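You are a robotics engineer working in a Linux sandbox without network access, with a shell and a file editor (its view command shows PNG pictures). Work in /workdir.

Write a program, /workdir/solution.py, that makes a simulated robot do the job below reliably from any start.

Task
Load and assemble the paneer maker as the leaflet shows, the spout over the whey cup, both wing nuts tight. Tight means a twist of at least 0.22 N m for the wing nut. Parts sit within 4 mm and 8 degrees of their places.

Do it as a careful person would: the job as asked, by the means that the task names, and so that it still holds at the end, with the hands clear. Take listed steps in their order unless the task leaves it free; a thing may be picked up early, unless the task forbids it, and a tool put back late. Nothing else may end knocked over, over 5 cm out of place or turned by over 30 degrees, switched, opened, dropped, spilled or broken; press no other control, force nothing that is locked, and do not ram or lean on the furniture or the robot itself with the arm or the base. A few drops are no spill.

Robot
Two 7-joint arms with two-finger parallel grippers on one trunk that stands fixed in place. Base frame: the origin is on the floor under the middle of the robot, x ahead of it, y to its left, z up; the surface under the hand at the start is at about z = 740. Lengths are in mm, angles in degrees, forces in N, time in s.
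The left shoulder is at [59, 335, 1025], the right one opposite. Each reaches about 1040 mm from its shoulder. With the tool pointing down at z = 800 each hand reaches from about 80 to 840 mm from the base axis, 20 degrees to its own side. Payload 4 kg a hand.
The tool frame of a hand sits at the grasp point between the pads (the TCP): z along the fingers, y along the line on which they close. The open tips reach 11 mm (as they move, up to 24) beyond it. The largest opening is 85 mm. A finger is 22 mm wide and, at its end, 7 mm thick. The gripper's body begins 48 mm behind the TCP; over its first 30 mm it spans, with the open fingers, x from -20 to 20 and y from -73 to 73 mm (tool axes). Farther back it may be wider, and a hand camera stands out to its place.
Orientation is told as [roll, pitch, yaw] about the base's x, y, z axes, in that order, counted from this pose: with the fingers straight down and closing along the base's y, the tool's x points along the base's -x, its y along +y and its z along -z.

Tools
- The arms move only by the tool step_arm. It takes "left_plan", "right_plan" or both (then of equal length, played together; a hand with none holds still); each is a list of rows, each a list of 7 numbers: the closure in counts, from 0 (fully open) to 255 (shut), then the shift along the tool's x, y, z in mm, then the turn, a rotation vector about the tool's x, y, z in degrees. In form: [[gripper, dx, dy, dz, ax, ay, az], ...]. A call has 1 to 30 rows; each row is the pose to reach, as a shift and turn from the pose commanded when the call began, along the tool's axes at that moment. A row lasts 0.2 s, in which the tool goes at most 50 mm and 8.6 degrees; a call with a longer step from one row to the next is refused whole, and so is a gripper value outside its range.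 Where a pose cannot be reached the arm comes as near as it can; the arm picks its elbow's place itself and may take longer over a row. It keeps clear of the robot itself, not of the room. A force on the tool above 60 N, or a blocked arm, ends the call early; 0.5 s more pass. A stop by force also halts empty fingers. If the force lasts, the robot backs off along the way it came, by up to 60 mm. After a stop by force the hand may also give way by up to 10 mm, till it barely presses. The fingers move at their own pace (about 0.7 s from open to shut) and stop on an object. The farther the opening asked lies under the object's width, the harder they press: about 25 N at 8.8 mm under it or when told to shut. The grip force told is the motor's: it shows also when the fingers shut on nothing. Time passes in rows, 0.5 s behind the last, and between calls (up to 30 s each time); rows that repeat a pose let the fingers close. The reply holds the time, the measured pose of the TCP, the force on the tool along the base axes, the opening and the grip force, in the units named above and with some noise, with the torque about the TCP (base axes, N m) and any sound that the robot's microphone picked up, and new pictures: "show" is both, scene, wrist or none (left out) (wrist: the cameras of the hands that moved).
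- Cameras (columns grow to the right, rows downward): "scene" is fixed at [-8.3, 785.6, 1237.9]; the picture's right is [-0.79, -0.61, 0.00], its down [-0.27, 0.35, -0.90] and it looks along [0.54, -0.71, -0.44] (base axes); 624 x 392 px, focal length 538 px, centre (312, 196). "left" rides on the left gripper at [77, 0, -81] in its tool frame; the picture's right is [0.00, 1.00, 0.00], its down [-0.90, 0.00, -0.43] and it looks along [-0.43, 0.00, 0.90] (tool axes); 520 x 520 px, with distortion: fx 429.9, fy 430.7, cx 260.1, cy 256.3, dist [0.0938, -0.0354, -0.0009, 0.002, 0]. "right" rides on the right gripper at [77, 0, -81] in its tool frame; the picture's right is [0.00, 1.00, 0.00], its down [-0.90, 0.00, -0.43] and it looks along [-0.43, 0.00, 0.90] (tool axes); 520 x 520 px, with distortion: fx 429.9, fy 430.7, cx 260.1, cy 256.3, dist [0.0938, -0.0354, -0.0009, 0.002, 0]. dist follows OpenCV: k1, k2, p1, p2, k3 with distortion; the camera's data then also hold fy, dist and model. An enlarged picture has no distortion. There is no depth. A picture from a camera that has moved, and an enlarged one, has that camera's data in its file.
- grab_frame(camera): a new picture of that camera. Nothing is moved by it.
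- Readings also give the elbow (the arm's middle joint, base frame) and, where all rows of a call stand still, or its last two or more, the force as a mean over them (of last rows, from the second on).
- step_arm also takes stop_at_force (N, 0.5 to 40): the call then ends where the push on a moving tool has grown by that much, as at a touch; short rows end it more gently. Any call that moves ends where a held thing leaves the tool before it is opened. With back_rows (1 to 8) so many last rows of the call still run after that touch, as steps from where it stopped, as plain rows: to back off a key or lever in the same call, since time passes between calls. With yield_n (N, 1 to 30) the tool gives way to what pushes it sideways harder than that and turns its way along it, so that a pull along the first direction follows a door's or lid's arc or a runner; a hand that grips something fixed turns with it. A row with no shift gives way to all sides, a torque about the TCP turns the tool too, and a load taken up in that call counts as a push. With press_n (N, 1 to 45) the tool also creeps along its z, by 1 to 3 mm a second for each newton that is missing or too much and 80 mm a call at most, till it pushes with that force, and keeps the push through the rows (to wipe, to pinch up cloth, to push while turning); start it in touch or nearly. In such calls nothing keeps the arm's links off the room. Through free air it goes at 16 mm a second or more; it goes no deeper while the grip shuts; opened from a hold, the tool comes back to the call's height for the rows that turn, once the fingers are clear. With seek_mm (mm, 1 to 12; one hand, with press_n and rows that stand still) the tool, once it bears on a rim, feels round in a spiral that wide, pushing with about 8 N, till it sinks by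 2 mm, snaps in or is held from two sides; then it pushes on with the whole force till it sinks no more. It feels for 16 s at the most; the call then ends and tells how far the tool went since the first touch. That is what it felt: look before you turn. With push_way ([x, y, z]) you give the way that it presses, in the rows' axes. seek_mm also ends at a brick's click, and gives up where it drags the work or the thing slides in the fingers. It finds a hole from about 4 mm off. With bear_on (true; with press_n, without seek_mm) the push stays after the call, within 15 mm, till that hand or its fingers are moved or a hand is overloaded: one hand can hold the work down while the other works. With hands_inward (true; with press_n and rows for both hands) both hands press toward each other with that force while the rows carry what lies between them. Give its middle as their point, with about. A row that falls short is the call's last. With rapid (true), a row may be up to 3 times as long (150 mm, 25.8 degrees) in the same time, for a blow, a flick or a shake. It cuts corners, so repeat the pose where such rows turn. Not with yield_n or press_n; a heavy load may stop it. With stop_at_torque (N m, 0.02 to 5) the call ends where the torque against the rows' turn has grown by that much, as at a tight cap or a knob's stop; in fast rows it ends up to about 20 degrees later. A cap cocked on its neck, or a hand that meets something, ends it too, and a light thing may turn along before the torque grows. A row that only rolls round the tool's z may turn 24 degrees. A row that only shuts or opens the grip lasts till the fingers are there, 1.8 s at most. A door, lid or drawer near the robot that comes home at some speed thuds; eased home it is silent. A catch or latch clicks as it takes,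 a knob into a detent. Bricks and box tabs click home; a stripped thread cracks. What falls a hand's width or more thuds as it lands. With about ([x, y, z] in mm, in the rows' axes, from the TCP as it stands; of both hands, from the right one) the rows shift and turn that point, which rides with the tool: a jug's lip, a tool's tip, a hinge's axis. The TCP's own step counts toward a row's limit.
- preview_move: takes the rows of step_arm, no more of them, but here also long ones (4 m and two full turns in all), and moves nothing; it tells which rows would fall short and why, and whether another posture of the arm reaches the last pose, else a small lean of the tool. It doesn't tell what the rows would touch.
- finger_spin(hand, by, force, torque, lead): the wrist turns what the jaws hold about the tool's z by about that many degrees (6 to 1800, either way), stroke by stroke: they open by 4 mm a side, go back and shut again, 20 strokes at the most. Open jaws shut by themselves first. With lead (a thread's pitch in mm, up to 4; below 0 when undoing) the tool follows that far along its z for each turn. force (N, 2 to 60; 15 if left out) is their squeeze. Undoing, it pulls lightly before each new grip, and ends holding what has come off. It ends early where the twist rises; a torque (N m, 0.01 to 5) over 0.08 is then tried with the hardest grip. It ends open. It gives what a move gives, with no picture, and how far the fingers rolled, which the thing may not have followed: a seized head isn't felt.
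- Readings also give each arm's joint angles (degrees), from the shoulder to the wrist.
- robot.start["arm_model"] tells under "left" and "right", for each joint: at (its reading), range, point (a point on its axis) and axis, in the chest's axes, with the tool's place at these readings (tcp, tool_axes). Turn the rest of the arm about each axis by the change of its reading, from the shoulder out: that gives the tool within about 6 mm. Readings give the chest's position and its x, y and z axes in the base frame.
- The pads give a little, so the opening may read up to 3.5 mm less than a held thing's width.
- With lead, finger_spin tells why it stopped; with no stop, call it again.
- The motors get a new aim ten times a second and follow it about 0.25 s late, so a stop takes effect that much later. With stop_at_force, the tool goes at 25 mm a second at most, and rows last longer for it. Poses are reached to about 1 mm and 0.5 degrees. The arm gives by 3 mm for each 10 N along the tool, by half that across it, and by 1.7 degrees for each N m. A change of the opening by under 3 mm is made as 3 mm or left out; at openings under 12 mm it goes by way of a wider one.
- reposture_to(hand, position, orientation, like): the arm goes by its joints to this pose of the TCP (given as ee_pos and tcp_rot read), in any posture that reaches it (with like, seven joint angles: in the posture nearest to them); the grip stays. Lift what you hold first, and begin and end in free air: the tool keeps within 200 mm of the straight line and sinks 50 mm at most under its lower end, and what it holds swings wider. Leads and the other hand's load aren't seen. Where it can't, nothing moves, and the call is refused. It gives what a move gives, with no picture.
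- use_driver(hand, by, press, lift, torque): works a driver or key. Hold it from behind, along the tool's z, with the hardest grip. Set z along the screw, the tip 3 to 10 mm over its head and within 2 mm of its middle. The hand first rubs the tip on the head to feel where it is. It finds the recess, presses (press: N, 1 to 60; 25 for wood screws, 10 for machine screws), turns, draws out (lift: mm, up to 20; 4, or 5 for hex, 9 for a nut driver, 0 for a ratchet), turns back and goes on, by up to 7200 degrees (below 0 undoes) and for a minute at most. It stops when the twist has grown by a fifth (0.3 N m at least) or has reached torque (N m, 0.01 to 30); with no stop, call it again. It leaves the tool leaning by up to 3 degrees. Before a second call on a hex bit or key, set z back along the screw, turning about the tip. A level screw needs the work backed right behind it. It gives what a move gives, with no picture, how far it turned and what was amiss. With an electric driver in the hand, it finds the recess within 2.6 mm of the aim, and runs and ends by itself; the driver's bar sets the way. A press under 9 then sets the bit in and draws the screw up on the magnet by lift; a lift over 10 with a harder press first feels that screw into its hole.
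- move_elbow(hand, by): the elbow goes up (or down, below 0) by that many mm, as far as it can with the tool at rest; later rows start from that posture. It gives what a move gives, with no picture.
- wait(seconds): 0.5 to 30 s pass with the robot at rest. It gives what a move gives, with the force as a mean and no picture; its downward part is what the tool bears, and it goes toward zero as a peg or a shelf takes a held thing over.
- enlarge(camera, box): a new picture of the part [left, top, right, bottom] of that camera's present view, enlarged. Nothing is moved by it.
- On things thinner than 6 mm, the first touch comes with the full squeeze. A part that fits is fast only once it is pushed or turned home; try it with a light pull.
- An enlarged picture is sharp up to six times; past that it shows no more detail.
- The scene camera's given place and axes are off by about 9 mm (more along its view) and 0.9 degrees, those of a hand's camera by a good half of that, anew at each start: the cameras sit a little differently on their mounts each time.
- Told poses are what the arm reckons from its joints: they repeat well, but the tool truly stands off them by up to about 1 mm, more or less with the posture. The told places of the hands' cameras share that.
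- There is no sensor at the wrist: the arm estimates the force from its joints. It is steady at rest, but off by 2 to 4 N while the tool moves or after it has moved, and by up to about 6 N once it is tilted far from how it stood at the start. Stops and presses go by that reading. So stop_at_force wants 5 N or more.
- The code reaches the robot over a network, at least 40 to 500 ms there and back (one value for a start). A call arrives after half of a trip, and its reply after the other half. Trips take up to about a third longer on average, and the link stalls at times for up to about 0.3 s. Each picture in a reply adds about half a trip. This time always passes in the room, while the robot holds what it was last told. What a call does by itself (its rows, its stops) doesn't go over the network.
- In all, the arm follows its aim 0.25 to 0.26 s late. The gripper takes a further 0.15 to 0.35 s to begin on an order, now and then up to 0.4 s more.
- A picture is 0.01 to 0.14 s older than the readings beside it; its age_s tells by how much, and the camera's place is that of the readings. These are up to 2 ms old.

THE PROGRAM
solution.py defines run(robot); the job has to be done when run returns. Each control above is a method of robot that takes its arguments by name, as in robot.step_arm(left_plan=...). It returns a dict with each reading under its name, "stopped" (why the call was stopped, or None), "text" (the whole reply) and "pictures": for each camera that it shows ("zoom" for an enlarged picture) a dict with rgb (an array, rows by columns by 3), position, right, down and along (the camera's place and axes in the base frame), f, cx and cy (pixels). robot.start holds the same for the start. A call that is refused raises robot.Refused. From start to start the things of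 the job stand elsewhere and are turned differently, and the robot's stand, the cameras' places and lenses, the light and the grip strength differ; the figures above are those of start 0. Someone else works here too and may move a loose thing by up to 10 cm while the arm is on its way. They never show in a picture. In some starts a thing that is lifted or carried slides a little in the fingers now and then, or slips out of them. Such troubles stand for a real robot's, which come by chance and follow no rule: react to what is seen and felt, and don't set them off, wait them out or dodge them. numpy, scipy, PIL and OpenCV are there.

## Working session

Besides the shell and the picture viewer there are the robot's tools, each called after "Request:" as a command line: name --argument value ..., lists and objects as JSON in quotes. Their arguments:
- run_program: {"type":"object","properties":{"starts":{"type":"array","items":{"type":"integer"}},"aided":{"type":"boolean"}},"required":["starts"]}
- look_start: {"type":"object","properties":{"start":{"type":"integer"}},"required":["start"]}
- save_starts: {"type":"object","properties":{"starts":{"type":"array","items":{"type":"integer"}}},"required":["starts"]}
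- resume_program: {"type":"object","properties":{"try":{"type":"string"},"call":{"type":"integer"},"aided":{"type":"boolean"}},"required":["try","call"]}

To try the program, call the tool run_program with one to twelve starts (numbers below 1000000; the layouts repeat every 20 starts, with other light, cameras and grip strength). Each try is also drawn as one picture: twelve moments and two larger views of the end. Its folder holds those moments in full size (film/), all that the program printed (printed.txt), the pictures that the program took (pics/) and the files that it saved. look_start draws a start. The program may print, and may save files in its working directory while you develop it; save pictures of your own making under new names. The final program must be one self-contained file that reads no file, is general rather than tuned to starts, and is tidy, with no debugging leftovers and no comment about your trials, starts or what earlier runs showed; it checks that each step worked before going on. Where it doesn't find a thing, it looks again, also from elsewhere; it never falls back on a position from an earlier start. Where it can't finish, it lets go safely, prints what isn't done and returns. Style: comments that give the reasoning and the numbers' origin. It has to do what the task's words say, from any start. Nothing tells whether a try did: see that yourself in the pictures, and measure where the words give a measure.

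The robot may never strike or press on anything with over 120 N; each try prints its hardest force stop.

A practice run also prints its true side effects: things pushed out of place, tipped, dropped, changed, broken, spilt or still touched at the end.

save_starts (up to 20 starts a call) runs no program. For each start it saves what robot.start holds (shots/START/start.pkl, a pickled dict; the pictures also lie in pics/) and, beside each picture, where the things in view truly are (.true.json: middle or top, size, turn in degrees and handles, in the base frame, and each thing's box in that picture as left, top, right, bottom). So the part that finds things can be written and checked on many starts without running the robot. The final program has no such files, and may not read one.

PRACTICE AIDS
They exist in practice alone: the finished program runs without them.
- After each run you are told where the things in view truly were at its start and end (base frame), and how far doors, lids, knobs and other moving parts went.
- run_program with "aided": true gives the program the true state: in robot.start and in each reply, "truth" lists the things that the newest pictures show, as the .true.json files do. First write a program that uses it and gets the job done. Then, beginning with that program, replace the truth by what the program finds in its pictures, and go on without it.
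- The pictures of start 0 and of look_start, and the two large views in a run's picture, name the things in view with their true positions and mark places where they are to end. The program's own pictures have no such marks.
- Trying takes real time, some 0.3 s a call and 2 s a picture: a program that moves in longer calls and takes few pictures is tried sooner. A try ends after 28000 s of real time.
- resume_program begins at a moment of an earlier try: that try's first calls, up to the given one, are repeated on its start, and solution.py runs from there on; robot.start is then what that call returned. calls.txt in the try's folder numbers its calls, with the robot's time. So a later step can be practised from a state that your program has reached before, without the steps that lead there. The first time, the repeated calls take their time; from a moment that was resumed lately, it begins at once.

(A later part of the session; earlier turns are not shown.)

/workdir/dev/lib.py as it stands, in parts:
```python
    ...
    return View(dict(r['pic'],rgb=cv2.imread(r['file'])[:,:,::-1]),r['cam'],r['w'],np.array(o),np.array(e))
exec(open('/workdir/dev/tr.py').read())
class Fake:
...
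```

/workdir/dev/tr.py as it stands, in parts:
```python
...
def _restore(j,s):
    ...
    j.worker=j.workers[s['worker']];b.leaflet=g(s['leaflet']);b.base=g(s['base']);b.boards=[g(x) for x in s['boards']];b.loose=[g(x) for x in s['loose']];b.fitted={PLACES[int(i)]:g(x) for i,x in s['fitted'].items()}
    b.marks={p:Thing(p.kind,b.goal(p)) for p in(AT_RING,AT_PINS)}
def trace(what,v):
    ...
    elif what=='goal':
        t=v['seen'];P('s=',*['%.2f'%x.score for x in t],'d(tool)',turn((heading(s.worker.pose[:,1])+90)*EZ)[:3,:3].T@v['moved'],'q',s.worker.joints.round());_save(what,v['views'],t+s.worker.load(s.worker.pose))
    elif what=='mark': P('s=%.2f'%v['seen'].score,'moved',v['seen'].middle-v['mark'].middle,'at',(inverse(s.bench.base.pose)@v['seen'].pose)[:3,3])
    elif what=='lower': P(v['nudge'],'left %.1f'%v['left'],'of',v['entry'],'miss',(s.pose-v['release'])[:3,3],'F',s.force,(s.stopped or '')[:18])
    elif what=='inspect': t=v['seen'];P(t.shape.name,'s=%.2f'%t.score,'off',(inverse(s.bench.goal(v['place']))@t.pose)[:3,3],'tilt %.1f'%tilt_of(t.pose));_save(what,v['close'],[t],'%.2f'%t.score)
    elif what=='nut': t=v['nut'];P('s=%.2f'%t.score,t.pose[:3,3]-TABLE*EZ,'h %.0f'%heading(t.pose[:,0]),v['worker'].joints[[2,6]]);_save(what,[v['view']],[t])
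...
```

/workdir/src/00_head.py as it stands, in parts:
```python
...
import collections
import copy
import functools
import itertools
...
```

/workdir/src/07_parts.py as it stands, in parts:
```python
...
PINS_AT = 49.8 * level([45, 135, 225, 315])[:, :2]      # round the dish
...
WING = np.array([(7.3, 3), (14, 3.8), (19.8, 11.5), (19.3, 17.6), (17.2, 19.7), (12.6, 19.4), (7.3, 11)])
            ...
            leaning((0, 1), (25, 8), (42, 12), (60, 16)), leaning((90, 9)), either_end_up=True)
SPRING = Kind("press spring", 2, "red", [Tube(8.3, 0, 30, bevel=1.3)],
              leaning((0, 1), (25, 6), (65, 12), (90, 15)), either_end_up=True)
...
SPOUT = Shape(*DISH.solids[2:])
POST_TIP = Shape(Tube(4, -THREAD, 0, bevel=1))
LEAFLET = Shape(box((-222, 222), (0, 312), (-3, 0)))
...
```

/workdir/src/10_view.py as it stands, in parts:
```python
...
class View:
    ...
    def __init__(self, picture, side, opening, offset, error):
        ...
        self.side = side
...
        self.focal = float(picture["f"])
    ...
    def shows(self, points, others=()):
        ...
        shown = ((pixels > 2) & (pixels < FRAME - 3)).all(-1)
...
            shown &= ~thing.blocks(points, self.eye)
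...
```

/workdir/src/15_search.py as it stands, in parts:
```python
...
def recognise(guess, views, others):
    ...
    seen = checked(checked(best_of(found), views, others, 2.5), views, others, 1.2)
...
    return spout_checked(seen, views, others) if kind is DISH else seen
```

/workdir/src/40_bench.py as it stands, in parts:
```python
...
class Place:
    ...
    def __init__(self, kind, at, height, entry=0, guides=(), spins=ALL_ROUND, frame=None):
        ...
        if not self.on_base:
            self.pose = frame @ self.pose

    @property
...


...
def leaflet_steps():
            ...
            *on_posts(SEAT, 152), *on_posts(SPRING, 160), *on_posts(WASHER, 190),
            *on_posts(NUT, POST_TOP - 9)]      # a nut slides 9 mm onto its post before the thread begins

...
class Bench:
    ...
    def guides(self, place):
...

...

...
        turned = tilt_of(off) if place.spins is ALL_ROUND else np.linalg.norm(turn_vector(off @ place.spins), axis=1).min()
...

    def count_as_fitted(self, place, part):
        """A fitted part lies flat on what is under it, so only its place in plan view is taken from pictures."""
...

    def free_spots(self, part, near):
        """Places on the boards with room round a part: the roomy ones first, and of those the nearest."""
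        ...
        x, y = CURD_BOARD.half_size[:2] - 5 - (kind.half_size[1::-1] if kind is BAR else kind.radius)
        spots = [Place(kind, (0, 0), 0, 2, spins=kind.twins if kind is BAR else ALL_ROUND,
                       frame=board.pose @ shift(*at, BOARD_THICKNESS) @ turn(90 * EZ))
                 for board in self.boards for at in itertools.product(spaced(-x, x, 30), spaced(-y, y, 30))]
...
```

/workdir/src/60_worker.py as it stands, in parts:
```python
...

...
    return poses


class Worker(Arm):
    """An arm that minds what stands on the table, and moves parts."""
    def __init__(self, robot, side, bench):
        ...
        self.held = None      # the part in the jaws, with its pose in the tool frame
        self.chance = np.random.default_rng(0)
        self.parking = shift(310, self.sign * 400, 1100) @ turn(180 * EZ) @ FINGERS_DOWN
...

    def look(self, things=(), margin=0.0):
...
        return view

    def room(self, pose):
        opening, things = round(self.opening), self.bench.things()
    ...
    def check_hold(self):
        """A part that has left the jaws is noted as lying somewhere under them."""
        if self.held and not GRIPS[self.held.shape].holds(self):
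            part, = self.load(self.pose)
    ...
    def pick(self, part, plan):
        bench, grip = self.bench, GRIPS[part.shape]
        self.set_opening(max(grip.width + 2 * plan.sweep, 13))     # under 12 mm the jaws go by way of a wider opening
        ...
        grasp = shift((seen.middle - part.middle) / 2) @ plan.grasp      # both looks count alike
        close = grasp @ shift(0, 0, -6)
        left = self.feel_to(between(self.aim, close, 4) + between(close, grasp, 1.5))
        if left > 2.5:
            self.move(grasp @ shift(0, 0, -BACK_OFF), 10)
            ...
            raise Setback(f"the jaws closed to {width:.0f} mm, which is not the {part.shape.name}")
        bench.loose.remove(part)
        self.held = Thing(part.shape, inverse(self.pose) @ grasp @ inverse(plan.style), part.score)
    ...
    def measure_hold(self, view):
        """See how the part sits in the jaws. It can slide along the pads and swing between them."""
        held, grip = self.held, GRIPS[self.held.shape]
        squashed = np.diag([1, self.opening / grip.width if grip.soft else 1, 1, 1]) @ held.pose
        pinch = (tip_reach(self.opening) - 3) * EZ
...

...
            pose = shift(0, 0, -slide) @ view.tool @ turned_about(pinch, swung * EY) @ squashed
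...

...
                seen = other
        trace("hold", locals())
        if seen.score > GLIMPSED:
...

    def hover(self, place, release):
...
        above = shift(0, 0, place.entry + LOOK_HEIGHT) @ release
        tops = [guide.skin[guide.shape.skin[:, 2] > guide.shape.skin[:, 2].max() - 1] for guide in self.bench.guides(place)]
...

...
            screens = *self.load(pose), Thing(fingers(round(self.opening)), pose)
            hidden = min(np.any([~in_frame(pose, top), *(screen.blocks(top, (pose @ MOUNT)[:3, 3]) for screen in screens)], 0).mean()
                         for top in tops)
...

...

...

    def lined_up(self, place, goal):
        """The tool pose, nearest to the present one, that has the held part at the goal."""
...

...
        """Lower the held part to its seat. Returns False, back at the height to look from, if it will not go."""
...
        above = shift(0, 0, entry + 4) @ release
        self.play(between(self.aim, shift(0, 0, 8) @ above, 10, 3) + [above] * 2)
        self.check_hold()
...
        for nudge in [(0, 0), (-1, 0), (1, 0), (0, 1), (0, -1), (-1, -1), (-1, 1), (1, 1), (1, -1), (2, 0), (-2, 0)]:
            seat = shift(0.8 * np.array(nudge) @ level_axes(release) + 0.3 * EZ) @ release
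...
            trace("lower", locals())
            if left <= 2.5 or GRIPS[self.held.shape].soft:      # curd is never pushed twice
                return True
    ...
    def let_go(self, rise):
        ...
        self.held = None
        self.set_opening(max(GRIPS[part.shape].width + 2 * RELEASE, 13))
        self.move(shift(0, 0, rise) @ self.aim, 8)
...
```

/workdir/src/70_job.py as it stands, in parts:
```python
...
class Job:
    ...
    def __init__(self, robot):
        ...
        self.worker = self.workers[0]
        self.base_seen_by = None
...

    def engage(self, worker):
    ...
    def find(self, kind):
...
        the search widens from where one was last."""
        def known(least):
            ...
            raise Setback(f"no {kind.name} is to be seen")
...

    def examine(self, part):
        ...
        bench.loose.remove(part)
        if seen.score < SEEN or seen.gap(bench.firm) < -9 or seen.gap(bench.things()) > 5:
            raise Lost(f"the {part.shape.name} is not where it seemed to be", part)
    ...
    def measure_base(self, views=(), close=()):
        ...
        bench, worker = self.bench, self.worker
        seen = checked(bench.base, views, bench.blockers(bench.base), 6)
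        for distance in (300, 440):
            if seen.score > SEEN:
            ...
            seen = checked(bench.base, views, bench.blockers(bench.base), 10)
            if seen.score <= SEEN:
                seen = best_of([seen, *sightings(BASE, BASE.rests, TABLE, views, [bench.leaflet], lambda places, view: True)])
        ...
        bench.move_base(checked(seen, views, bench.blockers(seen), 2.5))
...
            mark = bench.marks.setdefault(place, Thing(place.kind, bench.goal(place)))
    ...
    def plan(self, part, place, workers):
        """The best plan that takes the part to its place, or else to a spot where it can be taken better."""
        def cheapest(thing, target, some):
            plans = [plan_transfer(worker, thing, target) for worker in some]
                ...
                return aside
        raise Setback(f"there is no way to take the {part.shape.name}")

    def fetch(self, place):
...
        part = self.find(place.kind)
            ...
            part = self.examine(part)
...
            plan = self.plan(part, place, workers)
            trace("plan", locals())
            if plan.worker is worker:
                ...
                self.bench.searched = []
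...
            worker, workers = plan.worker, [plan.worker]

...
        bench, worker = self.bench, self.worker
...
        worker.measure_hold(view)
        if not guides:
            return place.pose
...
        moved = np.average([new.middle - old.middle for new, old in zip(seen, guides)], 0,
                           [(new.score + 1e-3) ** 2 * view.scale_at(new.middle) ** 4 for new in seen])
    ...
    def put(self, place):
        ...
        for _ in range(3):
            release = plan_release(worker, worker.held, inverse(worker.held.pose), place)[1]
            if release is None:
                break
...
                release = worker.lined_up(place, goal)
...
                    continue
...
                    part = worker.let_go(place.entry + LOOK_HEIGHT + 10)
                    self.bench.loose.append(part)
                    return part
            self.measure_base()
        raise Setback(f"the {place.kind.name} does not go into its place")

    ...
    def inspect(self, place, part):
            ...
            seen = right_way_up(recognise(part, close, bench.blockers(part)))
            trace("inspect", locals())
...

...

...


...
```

```bash
cd /workdir && cp -r src tmp/src_022 && python3 - <<'E'
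import sys;sys.path.insert(0,'/workdir/tmp');from ed import edit
edit('src/07_parts.py',"[Tube(9, 0, 30, bevel=1)]","[Tube(8.3, 0, 30, bevel=1.3)]")
edit('src/15_search.py',"    return spout_checked(seen",'''    lean = swing(seen.pose[:3, 2], EZ * np.sign(seen.pose[2, 2]))
    if length(lean) < 10:      # a small part's tilt is uncertain by some degrees, and most things lie flat
        flat = fit(Thing(kind, turned_about(seen.middle, lean) @ seen.pose), views, others, 2, (10, 10, 8, 0.01, 0.01, 20))
        if flat.score > 0.9 * fit(seen, views, others, 0, (1,) * 6).score:
            seen.pose = flat.pose
    return spout_checked(seen''')
edit('src/40_bench.py','''            self.pose = frame @ self.pose
''','''            self.pose = frame @ self.pose

    @property
    def on_post(self):
        return any(guide.kind is POST_TIP for guide in self.guides)
''',
"        return [(self.marks | self.fitted)[guide] for guide in place.guides]",
"        return [(self.marks | self.fitted).get(guide) or Thing(guide.kind, self.goal(guide)) for guide in place.guides]",
"    def count_as_fitted(",'''    def sits(self, place, part):
        """The task allows 4 mm and 8 degrees; some of that is left for the error of measuring."""
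        off = inverse(self.goal(place)) @ part.pose
        turned = tilt_of(off) if place.spins is ALL_ROUND else np.linalg.norm(turn_vector(off @ place.spins), axis=1).min()
        return part.score > SEEN and length(off[:3, 3]) < 3.2 and turned < 6.5

    def count_as_fitted(''',
"POST_TOP - 8)]      # a nut slides 8 mm","POST_TOP - 9)]      # a nut slides 9 mm")
edit('src/60_worker.py',
("        def fitted(slide, swung, freedom):","        trace(\"hold\""),'''        def fitted(slide, swung, reach, spread):
            pose = shift(0, 0, -slide) @ view.tool @ turned_about(pinch, swung * EY) @ squashed
            return fit(Thing(held.shape, pose), [view], [], reach, spread, view.tool[:3, :3])

        # One picture tells little about the distance, so the depth in the jaws is kept unless the part has moved.
        seen = fitted(0, 0, 2, (0.6, 0.25, 0.08, 0.4, 1, 0.6))
        if seen.score < 0.7 * held.score or length(seen.middle - carry(view.tool @ squashed, held.shape.middle)) > 1:
            other = best_of(fitted(slide, swung, 3.5, (3, 1, 3, 2, 8, 3)) for slide in (0, 3, 6, 10) for swung in (0, 15, -15))
            if other.score > 1.15 * seen.score + 0.03:
                seen = other
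''',
("    def hover(","    def lined_up("),'''    def hover(self, place, release):
        """The poses over a place to look from; aside of it if the held part would hide the guides.
        A post is first looked at from as nearly above as can be, where its height does not matter."""
        above = shift(0, 0, place.entry + LOOK_HEIGHT) @ release
        tops = [guide.skin[guide.shape.skin[:, 2] > guide.shape.skin[:, 2].max() - 1] for guide in self.bench.guides(place)]
        poses = [shift(aside @ level_axes(release)) @ above
                 for aside in sorted(itertools.product(range(-80, 81, 10), repeat=2), key=length) if tops]

        def serves(pose):
            screens = *self.load(pose), Thing(fingers(round(self.opening)), pose)
            hidden = min(np.any([~in_frame(pose, top), *(screen.blocks(top, (pose @ MOUNT)[:3, 3]) for screen in screens)], 0).mean()
                         for top in tops)
            return hidden < (0.1 if place.on_post else 0.6) and self.leeway(pose)[0] > -3 and self.room(pose) > 5

        def slant(pose):
            return min(angle_between((pose @ MOUNT)[:3, 3] - top.mean(0), EZ) for top in tops)

        return [next(filter(serves, some), above) for some in ([sorted(poses, key=slant)] if place.on_post else []) + [poses]]

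''',
("    def lower(","            trace(\"lower\""),'''    def lower(self, release, place):
        """Lower the held part to its seat. Returns False, back at the height to look from, if it will not go."""
        entry = place.entry
        above = shift(0, 0, entry + 4) @ release
        self.play(between(self.aim, shift(0, 0, 8) @ above, 10, 3) + [above] * 2)
        self.check_hold()
        # A part that catches is tried a little aside, first along the pads, where its hold is least sure.
        for nudge in [(0, 0), (-1, 0), (1, 0), (0, 1), (0, -1), (-1, -1), (-1, 1), (1, 1), (1, -1), (2, 0), (-2, 0)]:
            seat = shift(0.8 * np.array(nudge) @ level_axes(release) + 0.3 * EZ) @ release
            left = self.feel_to(descent(seat, self.aim[2, 3] + 2.5 * any(nudge) - seat[2, 3], place))
''',
"class Worker(Arm):",'''def descent(seat, height, place):
    """The poses from a height down to a seat. Under its thread a post leaves a bore only 0.6 mm of play,
    which is about as much as the arm strays, so there the way winds slowly round."""
    poses = [shift(0, 0, height) @ seat] * 2
    while height > 0:
        narrow = place.on_post and abs(place.entry - THREAD - height) < 4
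        height = max(0, height - (0.35 if narrow else 1.8))
        poses.append(shift(height * EZ + 0.6 * narrow * level(60.0 * len(poses))) @ seat)
    return poses


class Worker(Arm):''')
edit('src/07_parts.py',"DISH_FLOOR = 3.5","DISH_FLOOR, THREAD = 3.5, 27.0      # the floor's thickness, and the length of a post's thread","Tube(4, -27, 0","Tube(4, -THREAD, 0")
edit('src/70_job.py',
'''# The task allows 4 mm and 8 degrees; the rest is left for the error of measuring.
MOST_OFF, MOST_TURNED = 3.0, 6.5
''','',
"        return best_of(known(GLIMPSED))","        return max(known(GLIMPSED), key=lambda part: part.score + (part.gap([bench.base, *bench.fitted.values()]) < 2))",
'''"""A loose part of this kind. If none is known, the search widens from where one was last."""''',
'''"""A loose part of this kind, first one that lies in the way on the base. If none is known,
        the search widens from where one was last."""''',
("        seen = checked(bench.base, views, bench.blockers(bench.base), 6)","            if seen.score <= SEEN:"),'''
        def screens():
            return bench.blockers(bench.base)

        seen = checked(bench.base, views, screens(), 6)
        for distance in (300, 440):
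            if seen.score > SEEN:
                break
            views = [worker.look() for _ in worker.tour(bench.base, distance)]
            seen = checked(bench.base, views, screens(), 10)
'''.replace('''
        def screens():
            return bench.blockers(bench.base)

''','').replace('screens()','bench.blockers(bench.base)'),
"for place in (AT_RING, AT_PINS, *AT_TIPS):","for place in (AT_RING, AT_PINS):",
"bench.blockers(bench.base) + worker.load(worker.pose)\n            for pair","bench.blockers(bench.base)\n            for pair",
"seen.gap(bench.firm) < -5 or","seen.gap(bench.firm) < -9 or",
'''"""Take up a part for this place. Returns the plan that it was taken by."""''','''"""Take up a part for this place. Returns where it is to go next, or None if it already sits right."""''',
'''            plan = self.plan(part, place, workers)
''','''            if self.bench.sits(place, part):
                self.bench.loose.remove(part)
                return self.bench.count_as_fitted(place, part)
            plan = self.plan(part, place, workers)
''',
"                return plan\n            worker","                return plan.place\n            worker",
("    def sight_goal(","        moved = np.average"),'''    def sight_goal(self, place, release):
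        """With the held part over its place, measure both from where the hand stands, so that the errors of
        arm and camera cancel. Returns the goal, or None if the base is no longer there."""
        bench, worker = self.bench, self.worker
        guides, views = bench.guides(place), []
        for pose in worker.hover(place, release):
            worker.travel(pose)
            views.append(worker.look(worker.load(worker.pose) + guides, 8))
        view = views[-1]
        worker.measure_hold(view)
        if not guides:
            return place.pose
        spread = (1, 1, 1 if place.on_post else 0.3, 0.01, 0.01, 0.01)
        seen = [fit(guide, views, bench.blockers(bench.base), 2.5, spread) for guide in guides]
''',
'''            worker.travel(worker.hover(place, release))
            goal = self.sight_goal(place)
            if goal is None:
                self.measure_base()
                continue
            release = worker.lined_up(place, goal)
            if crowding(worker, release, worker.held, 0.0) < np.inf and worker.lower(release, place.entry):
                part = worker.let_go(place.entry + LOOK_HEIGHT + 10)
                self.bench.loose.append(part)
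                return part
''','''            goal = self.sight_goal(place, release)
            if goal is not None:
                release = worker.lined_up(place, goal)
                if crowding(worker, release, worker.held, 0.0) == np.inf:
                    continue
                if worker.lower(release, place):
                    part = worker.let_go(place.entry + LOOK_HEIGHT + 10)
                    self.bench.loose.append(part)
                    return part
            self.measure_base()
''',
("            off = inverse(bench.goal(place)) @ seen.pose","                bench.loose.remove(part)"),'''            trace("inspect", locals())
            if bench.sits(place, seen):
''',
'''                target = self.fetch(place).place
''','''                target = self.fetch(place)
                if target is None:
                    return None
''',
("def run(robot):",None),'''def run(robot):
    job = Job(robot)
    try:
        job.do()
        print("The paneer maker is loaded and assembled, and both wing nuts are tight.")
    except Setback as why:
        print(f"Stopped, as {why}. Not done: {', '.join(job.undone())}.")
    job.clear_hands()
''',
'''            self.tighten(place)
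        self.worker.park()
''','''            self.tighten(place)

    def undone(self):
        return ([f"fitting a {place.kind.name}" for place in PLACES if place not in self.bench.fitted]
                + ["tightening a wing nut"] * (NUT.count - self.tight_nuts))

    def clear_hands(self):
        """Lay down what is still held, and draw the hand back."""
        try:
            if self.worker.held:
                self.put_aside()
            self.worker.park()
        except Setback as why:
            print(f"The hand is not drawn back, as {why}.")
''',
'''screw_down(worker, nut)
''','''screw_down(worker, nut)
                self.tight_nuts += 1
''',
'''        self.base_seen_by = None
''','''        self.base_seen_by = None
        self.tight_nuts = 0
''')
# the held part screens the view
edit('src/10_view.py',"        self.fingers = Thing(fingers(round(opening)), self.tool)","        self.screens = [Thing(fingers(round(opening)), self.tool)]",
"for thing in (self.fingers, *others):","for thing in (*self.screens, *others):")
edit('src/60_worker.py',"    def room(self, pose):",'''    def look(self, things=(), margin=0.0):
        view = super().look(things, margin)
        view.screens += self.load(view.tool)
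        return view

    def room(self, pose):''',
'''        pinch = (tip_reach(self.opening) - 3) * EZ
''','''        pinch = (tip_reach(self.opening) - 3) * EZ
        view = copy.copy(view)
        view.screens = view.screens[:1]      # the fingers alone
''')
edit('src/00_head.py',"import functools","import copy\nimport functools")
edit('dev/tr.py',"for p in(AT_RING,AT_PINS,*AT_TIPS)","for p in(AT_RING,AT_PINS)",
"'off',v['off'][:3,3],'turned %.1f'%v['turned'])","'off',(inverse(s.bench.goal(v['place']))@t.pose)[:3,3],'tilt %.1f'%tilt_of(t.pose))",
"_save(what,[v['view']],t+s.worker","_save(what,v['views'],t+s.worker")
edit('tmp/plan_off.py',",*AT_TIPS)",")")
E
grep -n "\.fingers" src/*.py; ./build.sh dev/rec.py dev/tr.py; export OMP_NUM_THREADS=1 OPENBLAS_NUM_THREADS=1; timeout 550 python3 tmp/plan_off.py $(seq 0 19) | sed -E 's/\/[0-9]s//g' | awk '{printf "%s", $1; for(i=10;i<=NF;i++) printf " %s",$i; print ""}' | sort -n
```

```text
0 bar:R0.1<0 seat:R1.1<0 seat:R6.3<45 spri:R1.2<10 spri:R1.0<0 wash:R0.4<10 wash:R0.4<10 nut:R7.8<60 nut:R15.4<90
1 bar:R2.1<0 seat:R0.8<0 seat:R1.9<0 spri:R1.1<0 spri:R12.8<90 wash:R0.1<0 wash:R1.3<10 nut:R7.8<75 nut:R13.2<90
2 bar:R0.9<0 seat:R3.1<10 seat:R1.1<0 spri:R1.0<0 spri:R0.9<0 wash:R0.9<0 - nut:R11.9<90 nut:R1.5<0
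3 bar:R1.0<0 seat:R1.3<0 seat:R5.8<45 spri:R1.1<0 spri:R1.5<0 wash:R1.0<10 wash:R0.9<10 nut:R11.5<75 nut:R1.3<0
4 bar:R6.7<20 seat:L2.6<10 seat:R1.3<10 spri:L1.6<10 spri:R1.2<10 wash:R3.8<30 thick washer:FAIL(13)/29s nut:R7.2<60 nut:R0.8<0
5 bar:R0.1<0 seat:R1.4<0 seat:R1.7<10 spri:R1.5<10 spri:R1.3<10 wash:R0.4<0 wash:R0.2<0 nut:R12.3<90 nut:L12.6<90
6 bar:R4.9<0 seat:R2.7<20 seat:R0.5<0 spri:R4.1<30 spri:R1.0<0 wash:R2.7<20 wash:R0.2<0 nut:R6.8<45 wing nut:FAIL(85)/11s
7 bar:R3.3<20 seat:R3.7<20 seat:R1.2<10 spri:R2.5<20 spri:R1.3<10 wash:R2.1<20 wash:R6.5<60 nut:R9.5<75 nut:R6.2<45
8 bar:R0.2<0 seat:R1.0<0 seat:R1.0<0 spri:R1.2<0 spri:L7.8<45 wash:R0.1<0 wash:R0.9<10 nut:R7.4<45 nut:R16.8<105
9 bar:R1.8<0 seat:R0.5<0 seat:R1.8<0 spri:R1.4<0 spri:R0.9<0 wash:R0.1<0 wash:R0.7<10 wing nut:FAIL(93)/11s nut:R0.0<0
10 bar:R1.0<0 seat:R1.4<10 seat:R7.3<60 spri:R1.4<10 spri:R1.0<0 wash:R0.8<10 wash:R0.9<10 nut:R7.6<45 nut:R7.5<45
11 - seat:R0.8<0 seat:R0.5<0 spri:R1.5<0 spri:R1.1<0 wash:R1.3<10 wash:R0.3<10 nut:R10.7<60 nut:R7.2<60
12 bar:R7.6<30 seat:R2.0<10 seat:R2.8<20 spri:R1.4<10 spri:R2.2<20 wash:R0.3<10 wash:R2.6<20 nut:R8.8<75 nut:R1.7<20
13 bar:R0.1<0 seat:R1.3<0 seat:R1.2<0 spri:R1.2<0 spri:R1.3<0 wash:R0.4<0 wash:R0.3<10 nut:R8.9<75 nut:R11.4<90
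14 bar:R0.1<0 seat:R0.5<0 seat:R0.6<0 spri:R1.1<0 spri:R1.3<0 wash:R1.6<20 wash:R4.1<45 nut:R6.6<45 nut:R6.2<45
15 bar:R1.0<0 seat:R1.7<10 seat:R0.4<0 spri:R1.8<10 spri:R0.9<0 wash:R0.4<10 wash:R0.1<0 nut:R9.6<45 -
16 bar:R0.1<0 seat:R5.2<45 seat:R1.6<10 spri:R1.0<0 spri:R1.3<10 wash:R0.4<10 wash:R1.0<10 wing nut:FAIL(93)/12s nut:R6.5<45
17 - seat:R0.8<0 seat:R6.7<45 spri:R1.4<0 spri:R0.9<0 wash:R0.3<10 wash:R0.1<0 wing nut:FAIL(89)/19s nut:R5.2<45
18 bar:R5.7<10 seat:R2.7<20 seat:R7.0<60 spri:R2.7<20 spri:R2.3<10 wash:R1.6<20 wash:R0.9<0 nut:R10.7<60 nut:R7.3<60
19 bar:R2.6<0 seat:R0.6<0 seat:R1.4<0 spri:R1.3<10 spri:R1.0<0 wash:R0.4<10 wash:R0.1<0 nut:R7.2<45 nut:R0.7<0
```

```bash
cd /workdir && export OMP_NUM_THREADS=1 OPENBLAS_NUM_THREADS=1; python3 - <<'E'
import sys;sys.path.insert(0,'/workdir/tmp');from ed import edit
edit('tmp/plan_off.py',("    for w in j.workers:\n      n=0","def one"),'''    for w in j.workers:
      T={}
      for c,st in GRIPS[p.shape].styles:
        lean=round(180-tilt_of(st))*int(np.sign(st[2,0]) or 1)
        for P in shift(0,0,-sink)@p.pose@p.shape.twins[::max(1,len(p.shape.twins)//12)]@st:
            if P[2,2]<-.5 and w.leeway(P)[0]>0:
                g=Thing(fingers(W,3.),P).gap(b.firm)
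                if g>T.get(lean,[-99])[0]: T[lean]=g,P,st
      for lean,(g,P,st) in T.items(): print('  ',w.side,lean,'tilt %.0f tips %.1f %.1f body %.1f'%(180-tilt_of(P),g,Thing(fingers(W,3.),P).gap([t for t in b.loose if t is not p]),Thing(hand_body(W+6),P).gap(b.things(p))),'rel %.1f'%plan_release(w,p,st,pl)[0])
''')
E
WHY=1 timeout 550 python3 tmp/plan_off.py 4 6 9 16 17 | grep -v "^[0-9]" | sed -E 's/ +/ /g' | cut -c1-170
```

```text
WHY wing nut [ 524.3 -501.77 748.41] z [ 0.9 -0.43 0.08] x [0.4 0.88 0.28] gap -0.776180330584145 goal [ 608.09 -135.6 943. ]
 right 45 tilt 41 tips -4.4 25.0 body 12.4 rel 1.4
 right 60 tilt 26 tips -4.3 25.0 body 17.9 rel 2.4
 right 75 tilt 13 tips -3.7 25.0 body 22.5 rel 3.7
 right -60 tilt 34 tips -8.7 25.0 body 12.3 rel 5.3
 right -75 tilt 26 tips -8.2 25.0 body 15.8 rel 6.5
 right 90 tilt 9 tips -3.5 25.0 body 24.8 rel 5.7
 right -90 tilt 17 tips -4.3 25.0 body 19.3 rel 8.1
 right 105 tilt 25 tips -5.0 25.0 body 21.1 rel 8.9
 right -105 tilt 25 tips -5.0 25.0 body 21.1 rel 10.6
WHY wing nut [ 653.1 -307.88 757.61] z [-0.99 -0.09 -0.05] x [ 0.09 -1. -0.02] gap -0.16191146559145864 goal [ 445.96 -116.16 943. ]
 left 45 tilt 48 tips -2.6 -4.9 body 3.2 rel 1.4
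 left -45 tilt 48 tips -2.6 -4.9 body 14.6 rel 3.6
 left 60 tilt 36 tips -4.8 -3.4 body 9.1 rel 2.4
 left -60 tilt 36 tips -4.8 -3.4 body 9.1 rel 5.2
 right 60 tilt 34 tips -3.9 -7.2 body 16.2 rel 2.6
 right -60 tilt 34 tips -3.9 -7.2 body 16.2 rel 5.3
 right -75 tilt 18 tips 0.5 -6.8 body 19.8 rel 6.5
 right 75 tilt 20 tips -3.6 -7.1 body 17.0 rel 4.2
 right -90 tilt 3 tips 1.2 -5.3 body 22.2 rel 8.2
 right -105 tilt 12 tips 0.7 -4.3 body 18.1 rel 10.6
 right 90 tilt 17 tips -4.8 -6.7 body 14.7 rel 6.3
WHY thick washer [ 701.13 -120.02 744.81] z [ 0.22 -0.06 0.97] x [ 0.98 0.01 -0.22] gap -4.952297639223344 goal [567.42 98.44 930. ]
 left 30 tilt 18 tips -4.7 25.0 body 24.9 rel 0.6
 left -30 tilt 18 tips -4.7 25.0 body 24.9 rel 1.8
 left 45 tilt 33 tips -4.8 25.0 body 15.1 rel 1.4
 left -45 tilt 37 tips -4.9 25.0 body -10.7 rel 3.6
 left 60 tilt 48 tips -4.7 25.0 body 11.5 rel 2.4
 left -60 tilt 48 tips -4.7 25.0 body -8.8 rel 5.3
 right 10 tilt 4 tips -3.9 25.0 body 25.0 rel 0.1
 right -10 tilt 4 tips -3.9 25.0 body 25.0 rel 0.4
 right 20 tilt 8 tips -4.2 25.0 body 25.0 rel 0.3
 right -20 tilt 8 tips -4.2 25.0 body 25.0 rel 0.9
 right 30 tilt 18 tips -4.7 25.0 body 24.9 rel 0.6
 right -30 tilt 18 tips -4.7 25.0 body 24.9 rel 1.8
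 right 45 tilt 33 tips -4.8 25.0 body 15.1 rel 1.4
 right -45 tilt 33 tips -4.8 25.0 body 15.1 rel 3.5
 right 60 tilt 47 tips -4.6 25.0 body 9.9 rel 2.4
 right -60 tilt 47 tips -4.6 25.0 body 8.3 rel 5.3
WHY wing nut [ 455. -257.66 749.66] z [ 1. 0.04 -0.06] x [-0.03 1. 0.03] gap -4.626509519732251 goal [487.6 58.31 943. ]
 left 75 tilt 23 tips -4.9 25.0 body 12.2 rel 4.0
 left -75 tilt 23 tips -4.9 25.0 body 12.2 rel 6.5
 left 90 tilt 4 tips -4.3 25.0 body 25.0 rel 6.3
 left -90 tilt 4 tips -4.3 25.0 body 25.0 rel 8.1
 left 105 tilt 12 tips -4.7 25.0 body 25.0 rel inf
 left -105 tilt 12 tips -4.7 25.0 body 25.0 rel 10.6
 right 45 tilt 48 tips -4.4 25.0 body -2.5 rel 1.4
 right 60 tilt 35 tips -4.7 25.0 body 14.8 rel 2.4
 right 75 tilt 19 tips -4.9 25.0 body 25.0 rel 3.7
 right 90 tilt 4 tips -4.3 25.0 body 25.0 rel 6.0
 right -75 tilt 23 tips -4.9 25.0 body 12.2 rel 6.5
 right -90 tilt 7 tips -4.7 25.0 body 21.7 rel 8.1
 right 105 tilt 18 tips -4.9 25.0 body 15.4 rel 9.4
 right -105 tilt 18 tips -4.9 25.0 body 15.4 rel 10.6
WHY wing nut [ 383.9 -221.54 757.52] z [0.26 0.97 0.01] x [-0.94 0.25 0.23] gap -0.0737870980611035 goal [446.86 42.76 943. ]
 left 30 tilt 60 tips -2.4 25.0 body -47.6 rel 0.6
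 left -30 tilt 60 tips -4.8 25.0 body -46.2 rel 1.6
 left 45 tilt 45 tips -2.4 25.0 body -15.5 rel 1.4
 left -45 tilt 45 tips -2.4 25.0 body -10.4 rel 3.6
 left 60 tilt 30 tips -2.5 25.0 body -13.0 rel 2.5
 left -60 tilt 30 tips -2.5 25.0 body 8.6 rel 5.3
 left 75 tilt 15 tips -2.6 25.0 body -2.3 rel 4.1
 left -75 tilt 15 tips -2.6 25.0 body 25.0 rel 6.5
 left 90 tilt 3 tips -2.1 25.0 body 19.0 rel 6.3
 left -90 tilt 3 tips -2.1 25.0 body 25.0 rel 8.1
 right 30 tilt 60 tips -2.4 25.0 body -47.6 rel 0.6
 right -30 tilt 60 tips -4.8 25.0 body -46.2 rel 1.6
 right 45 tilt 45 tips -2.4 25.0 body -15.5 rel 1.4
 right -45 tilt 46 tips -4.9 25.0 body -42.8 rel 3.4
 right 60 tilt 30 tips -2.5 25.0 body -13.0 rel 2.4
 right -60 tilt 30 tips -4.7 25.0 body -19.9 rel 5.3
 right 75 tilt 15 tips -2.6 25.0 body -2.3 rel 3.8
 right -75 tilt 15 tips -2.6 25.0 body 25.0 rel 7.1
 right 90 tilt 3 tips -2.1 25.0 body 19.0 rel 7.4
 right -90 tilt 3 tips -2.1 25.0 body 25.0 rel inf
 right 105 tilt 16 tips -4.2 25.0 body 19.6 rel inf
 right -105 tilt 16 tips -4.2 25.0 body 23.5 rel inf
```

```bash
cd /workdir && cat > tmp/t9.py <<'E'
exec(open('/workdir/dev/lib.py').read())
ims=[]
for i,X in[(6,[524,-502,748]),(9,[653,-308,757]),(4,[701,-120,745]),(16,[455,-258,750]),(17,[384,-221,757])]:
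    X=np.array(X,float);c=[]
    for r in records(run_of(i)):
        if r['cam']=='scene' or not r['zoom']: continue
        v=View(dict(r['pic'],rgb=np.zeros((1,1,3))),r['cam'],r['w'],np.zeros(3),np.zeros(6))
        u=v.project(X)
        if v.shows(X[None])[0] and (abs(u-260)<215).all(): c.append((v.scale_at(X),r['file'],u))
    for s,f,u in sorted(c,key=lambda c:-c[0])[:2]:
        k=260/(100*s);ims.append(cv2.warpAffine(cv2.imread(f),np.array([[k,0,130-k*u[0]],[0,k,130-k*u[1]]]),(260,260),flags=cv2.INTER_CUBIC))
cv2.imwrite('tmp/m.png',grid(ims[::2]+ims[1::2],5))
E
python3 tmp/t9.py
```

```text
(no output)
```

View /workdir/tmp/m.png

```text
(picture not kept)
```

```bash
cd /workdir && python3 - <<'E'
import sys;sys.path.insert(0,'/workdir/tmp');from ed import edit
edit('src/50_plan.py',
"most_lean=105)}\n",'''most_lean=105)}
# Where there is no room at its wings, a lying nut is first taken by the ends of its hub and laid elsewhere,
# with its wings toward the robot.
BY_THE_HUB = Grip(16.5, 7.7, (12, 9, 5), [(0, shift(0, 0, 8.5) @ turn(90 * EX))], most_lean=30)
NUT_LYING = shift(0, -10, 7.7) @ turn(-90 * EX)
''',
"def crowding(worker, pose, part, sweep):","def crowding(worker, pose, part, grip, sweep):",
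"worker.bench, GRIPS[part.shape].width","worker.bench, grip.width",
"def plan_release(worker, part, style, place,","def plan_release(worker, part, grip, style, place,",
"crowding(worker, pose, part, RELEASE)","crowding(worker, pose, part, grip, RELEASE)",
"cost worker place style","cost worker place grip style",
"def plan_transfer(worker, part, place):","def plan_transfer(worker, part, grip, place):",
"tip_reach(GRIPS[kind].width)","tip_reach(grip.width)","GRIPS[kind].styles","grip.styles",
"crowding(worker, pose, part, sweep), limit","crowding(worker, pose, part, grip, sweep), limit",
"plan_release(worker, part, style, place, limit -","plan_release(worker, part, grip, style, place, limit -",
"worker, place, style, shift","worker, place, grip, style, shift")
edit('src/60_worker.py',
"        self.chance =","        self.grip = None      # how it is held\n        self.chance =",
"not GRIPS[self.held.shape].holds(self)","not self.grip.holds(self)",
"self.bench, GRIPS[part.shape]","self.bench, plan.grip",
("        close = grasp @ shift(0, 0, -6)","        if left > 2.5"),'''        end = grasp
        if part.shape is NUT and tilt_of(part.pose) > 60:
            # One wing's end lies on the board, and a finger rides over it unless the tips brush the board too.
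            end = shift(0, 0, -min(Thing(fingers(grip.width), plan.grasp).gap(bench.firm)
                                   - np.clip(part.gap(bench.firm), -3, 3) + 0.4, 2)) @ grasp
        close = end @ shift(0, 0, -6)
        left = self.feel_to(between(self.aim, close, 4) + between(close, end, 1.5))
''',
"        bench.loose.remove(part)\n","        bench.loose.remove(part)\n        self.grip = grip\n",
"self.held, GRIPS[self.held.shape]","self.held, self.grip",
"GRIPS[self.held.shape].soft","self.grip.soft",
"GRIPS[part.shape].width + 2 * RELEASE","self.grip.width + 2 * RELEASE")
edit('src/60_worker.py',"self.set_opening(max(self.grip.width + 2 * RELEASE, 13))","self.set_opening(max(self.grip.width, self.opening, 10) + 2 * RELEASE)")
edit('src/40_bench.py',"def free_spots(self, part, near):","def free_spots(self, part, near, lying=None):",
'''        spots = [Place(kind, (0, 0), 0, 2, spins=kind.twins if kind is BAR else ALL_ROUND,
                       frame=board.pose @ shift(*at, BOARD_THICKNESS) @ turn(90 * EZ))''',
'''        rest, spins = (np.eye(4), kind.twins if kind is BAR else ALL_ROUND) if lying is None else (lying, kind.twins)
        spots = [Place(kind, (0, 0), 0, 2, spins=spins, frame=board.pose @ shift(*at, BOARD_THICKNESS) @ turn(90 * EZ) @ rest)''')
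edit('src/70_job.py',
("        def cheapest(","        raise Setback(f\"there is no way"),'''        def cheapest(thing, grip, target, some):
            plans = [plan_transfer(worker, thing, grip, target) for worker in some]
            return min(filter(None, plans), key=lambda plan: plan.cost + 1.5 * (plan.worker is not self.worker), default=None)

        usual = GRIPS[part.shape]
        direct = cheapest(part, usual, place, workers)
        if direct:
            return direct
        goal = self.bench.goal(place)[:3, 3]
        near = (goal + part.middle + self.nearest_worker(goal).parking[:3, 3]) / 3
        for grip, lying in [(BY_THE_HUB, NUT_LYING)] * (part.shape is NUT) + [(usual, None)]:
            for spot in self.bench.free_spots(part, near, lying)[:40:4]:
                aside = cheapest(part, grip, spot, workers)
                if aside and cheapest(Thing(part.shape, aside.release @ inverse(aside.style)), usual, place, self.workers):
                    return aside
''',
"plan_release(worker, worker.held, inverse","plan_release(worker, worker.held, worker.grip, inverse",
"crowding(worker, release, worker.held, 0.0)","crowding(worker, release, worker.held, worker.grip, 0.0)")
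E
grep -n "GRIPS\[" src/*.py; export OMP_NUM_THREADS=1 OPENBLAS_NUM_THREADS=1; timeout 550 python3 tmp/plan_off.py 6 17 9 | awk '{print $1,$(NF-2),$(NF-1),$NF}'
cat > dev/x7.py <<'E'
def _x(robot):
    j=Job(robot);j.set_up()
    for place in PLACES[:1]+PLACES[8:]:
        trace("step",dict(self=j,place=place))
        try: j.fit_part(place)
        except Setback as e:
            print('FAILED',e)
            if place.kind is not NUT: break
    j.clear_hands();print('undone',len(j.undone())-9)
run=_wrap(_x)
E
./build.sh dev/rec.py dev/tr.py dev/x7.py
```

```text
src/70_job.py:151:        usual = GRIPS[part.shape]
6 wash:R0.2<0/0s nut:R6.8<45/1s nut:R*2.8<90/2s
17 wash:R0.1<0/0s nut:R*2.4<90/4s nut:R5.2<45/1s
9 wash:R0.7<10/1s nut:R*2.4<90/2s nut:R0.0<0/0s
```

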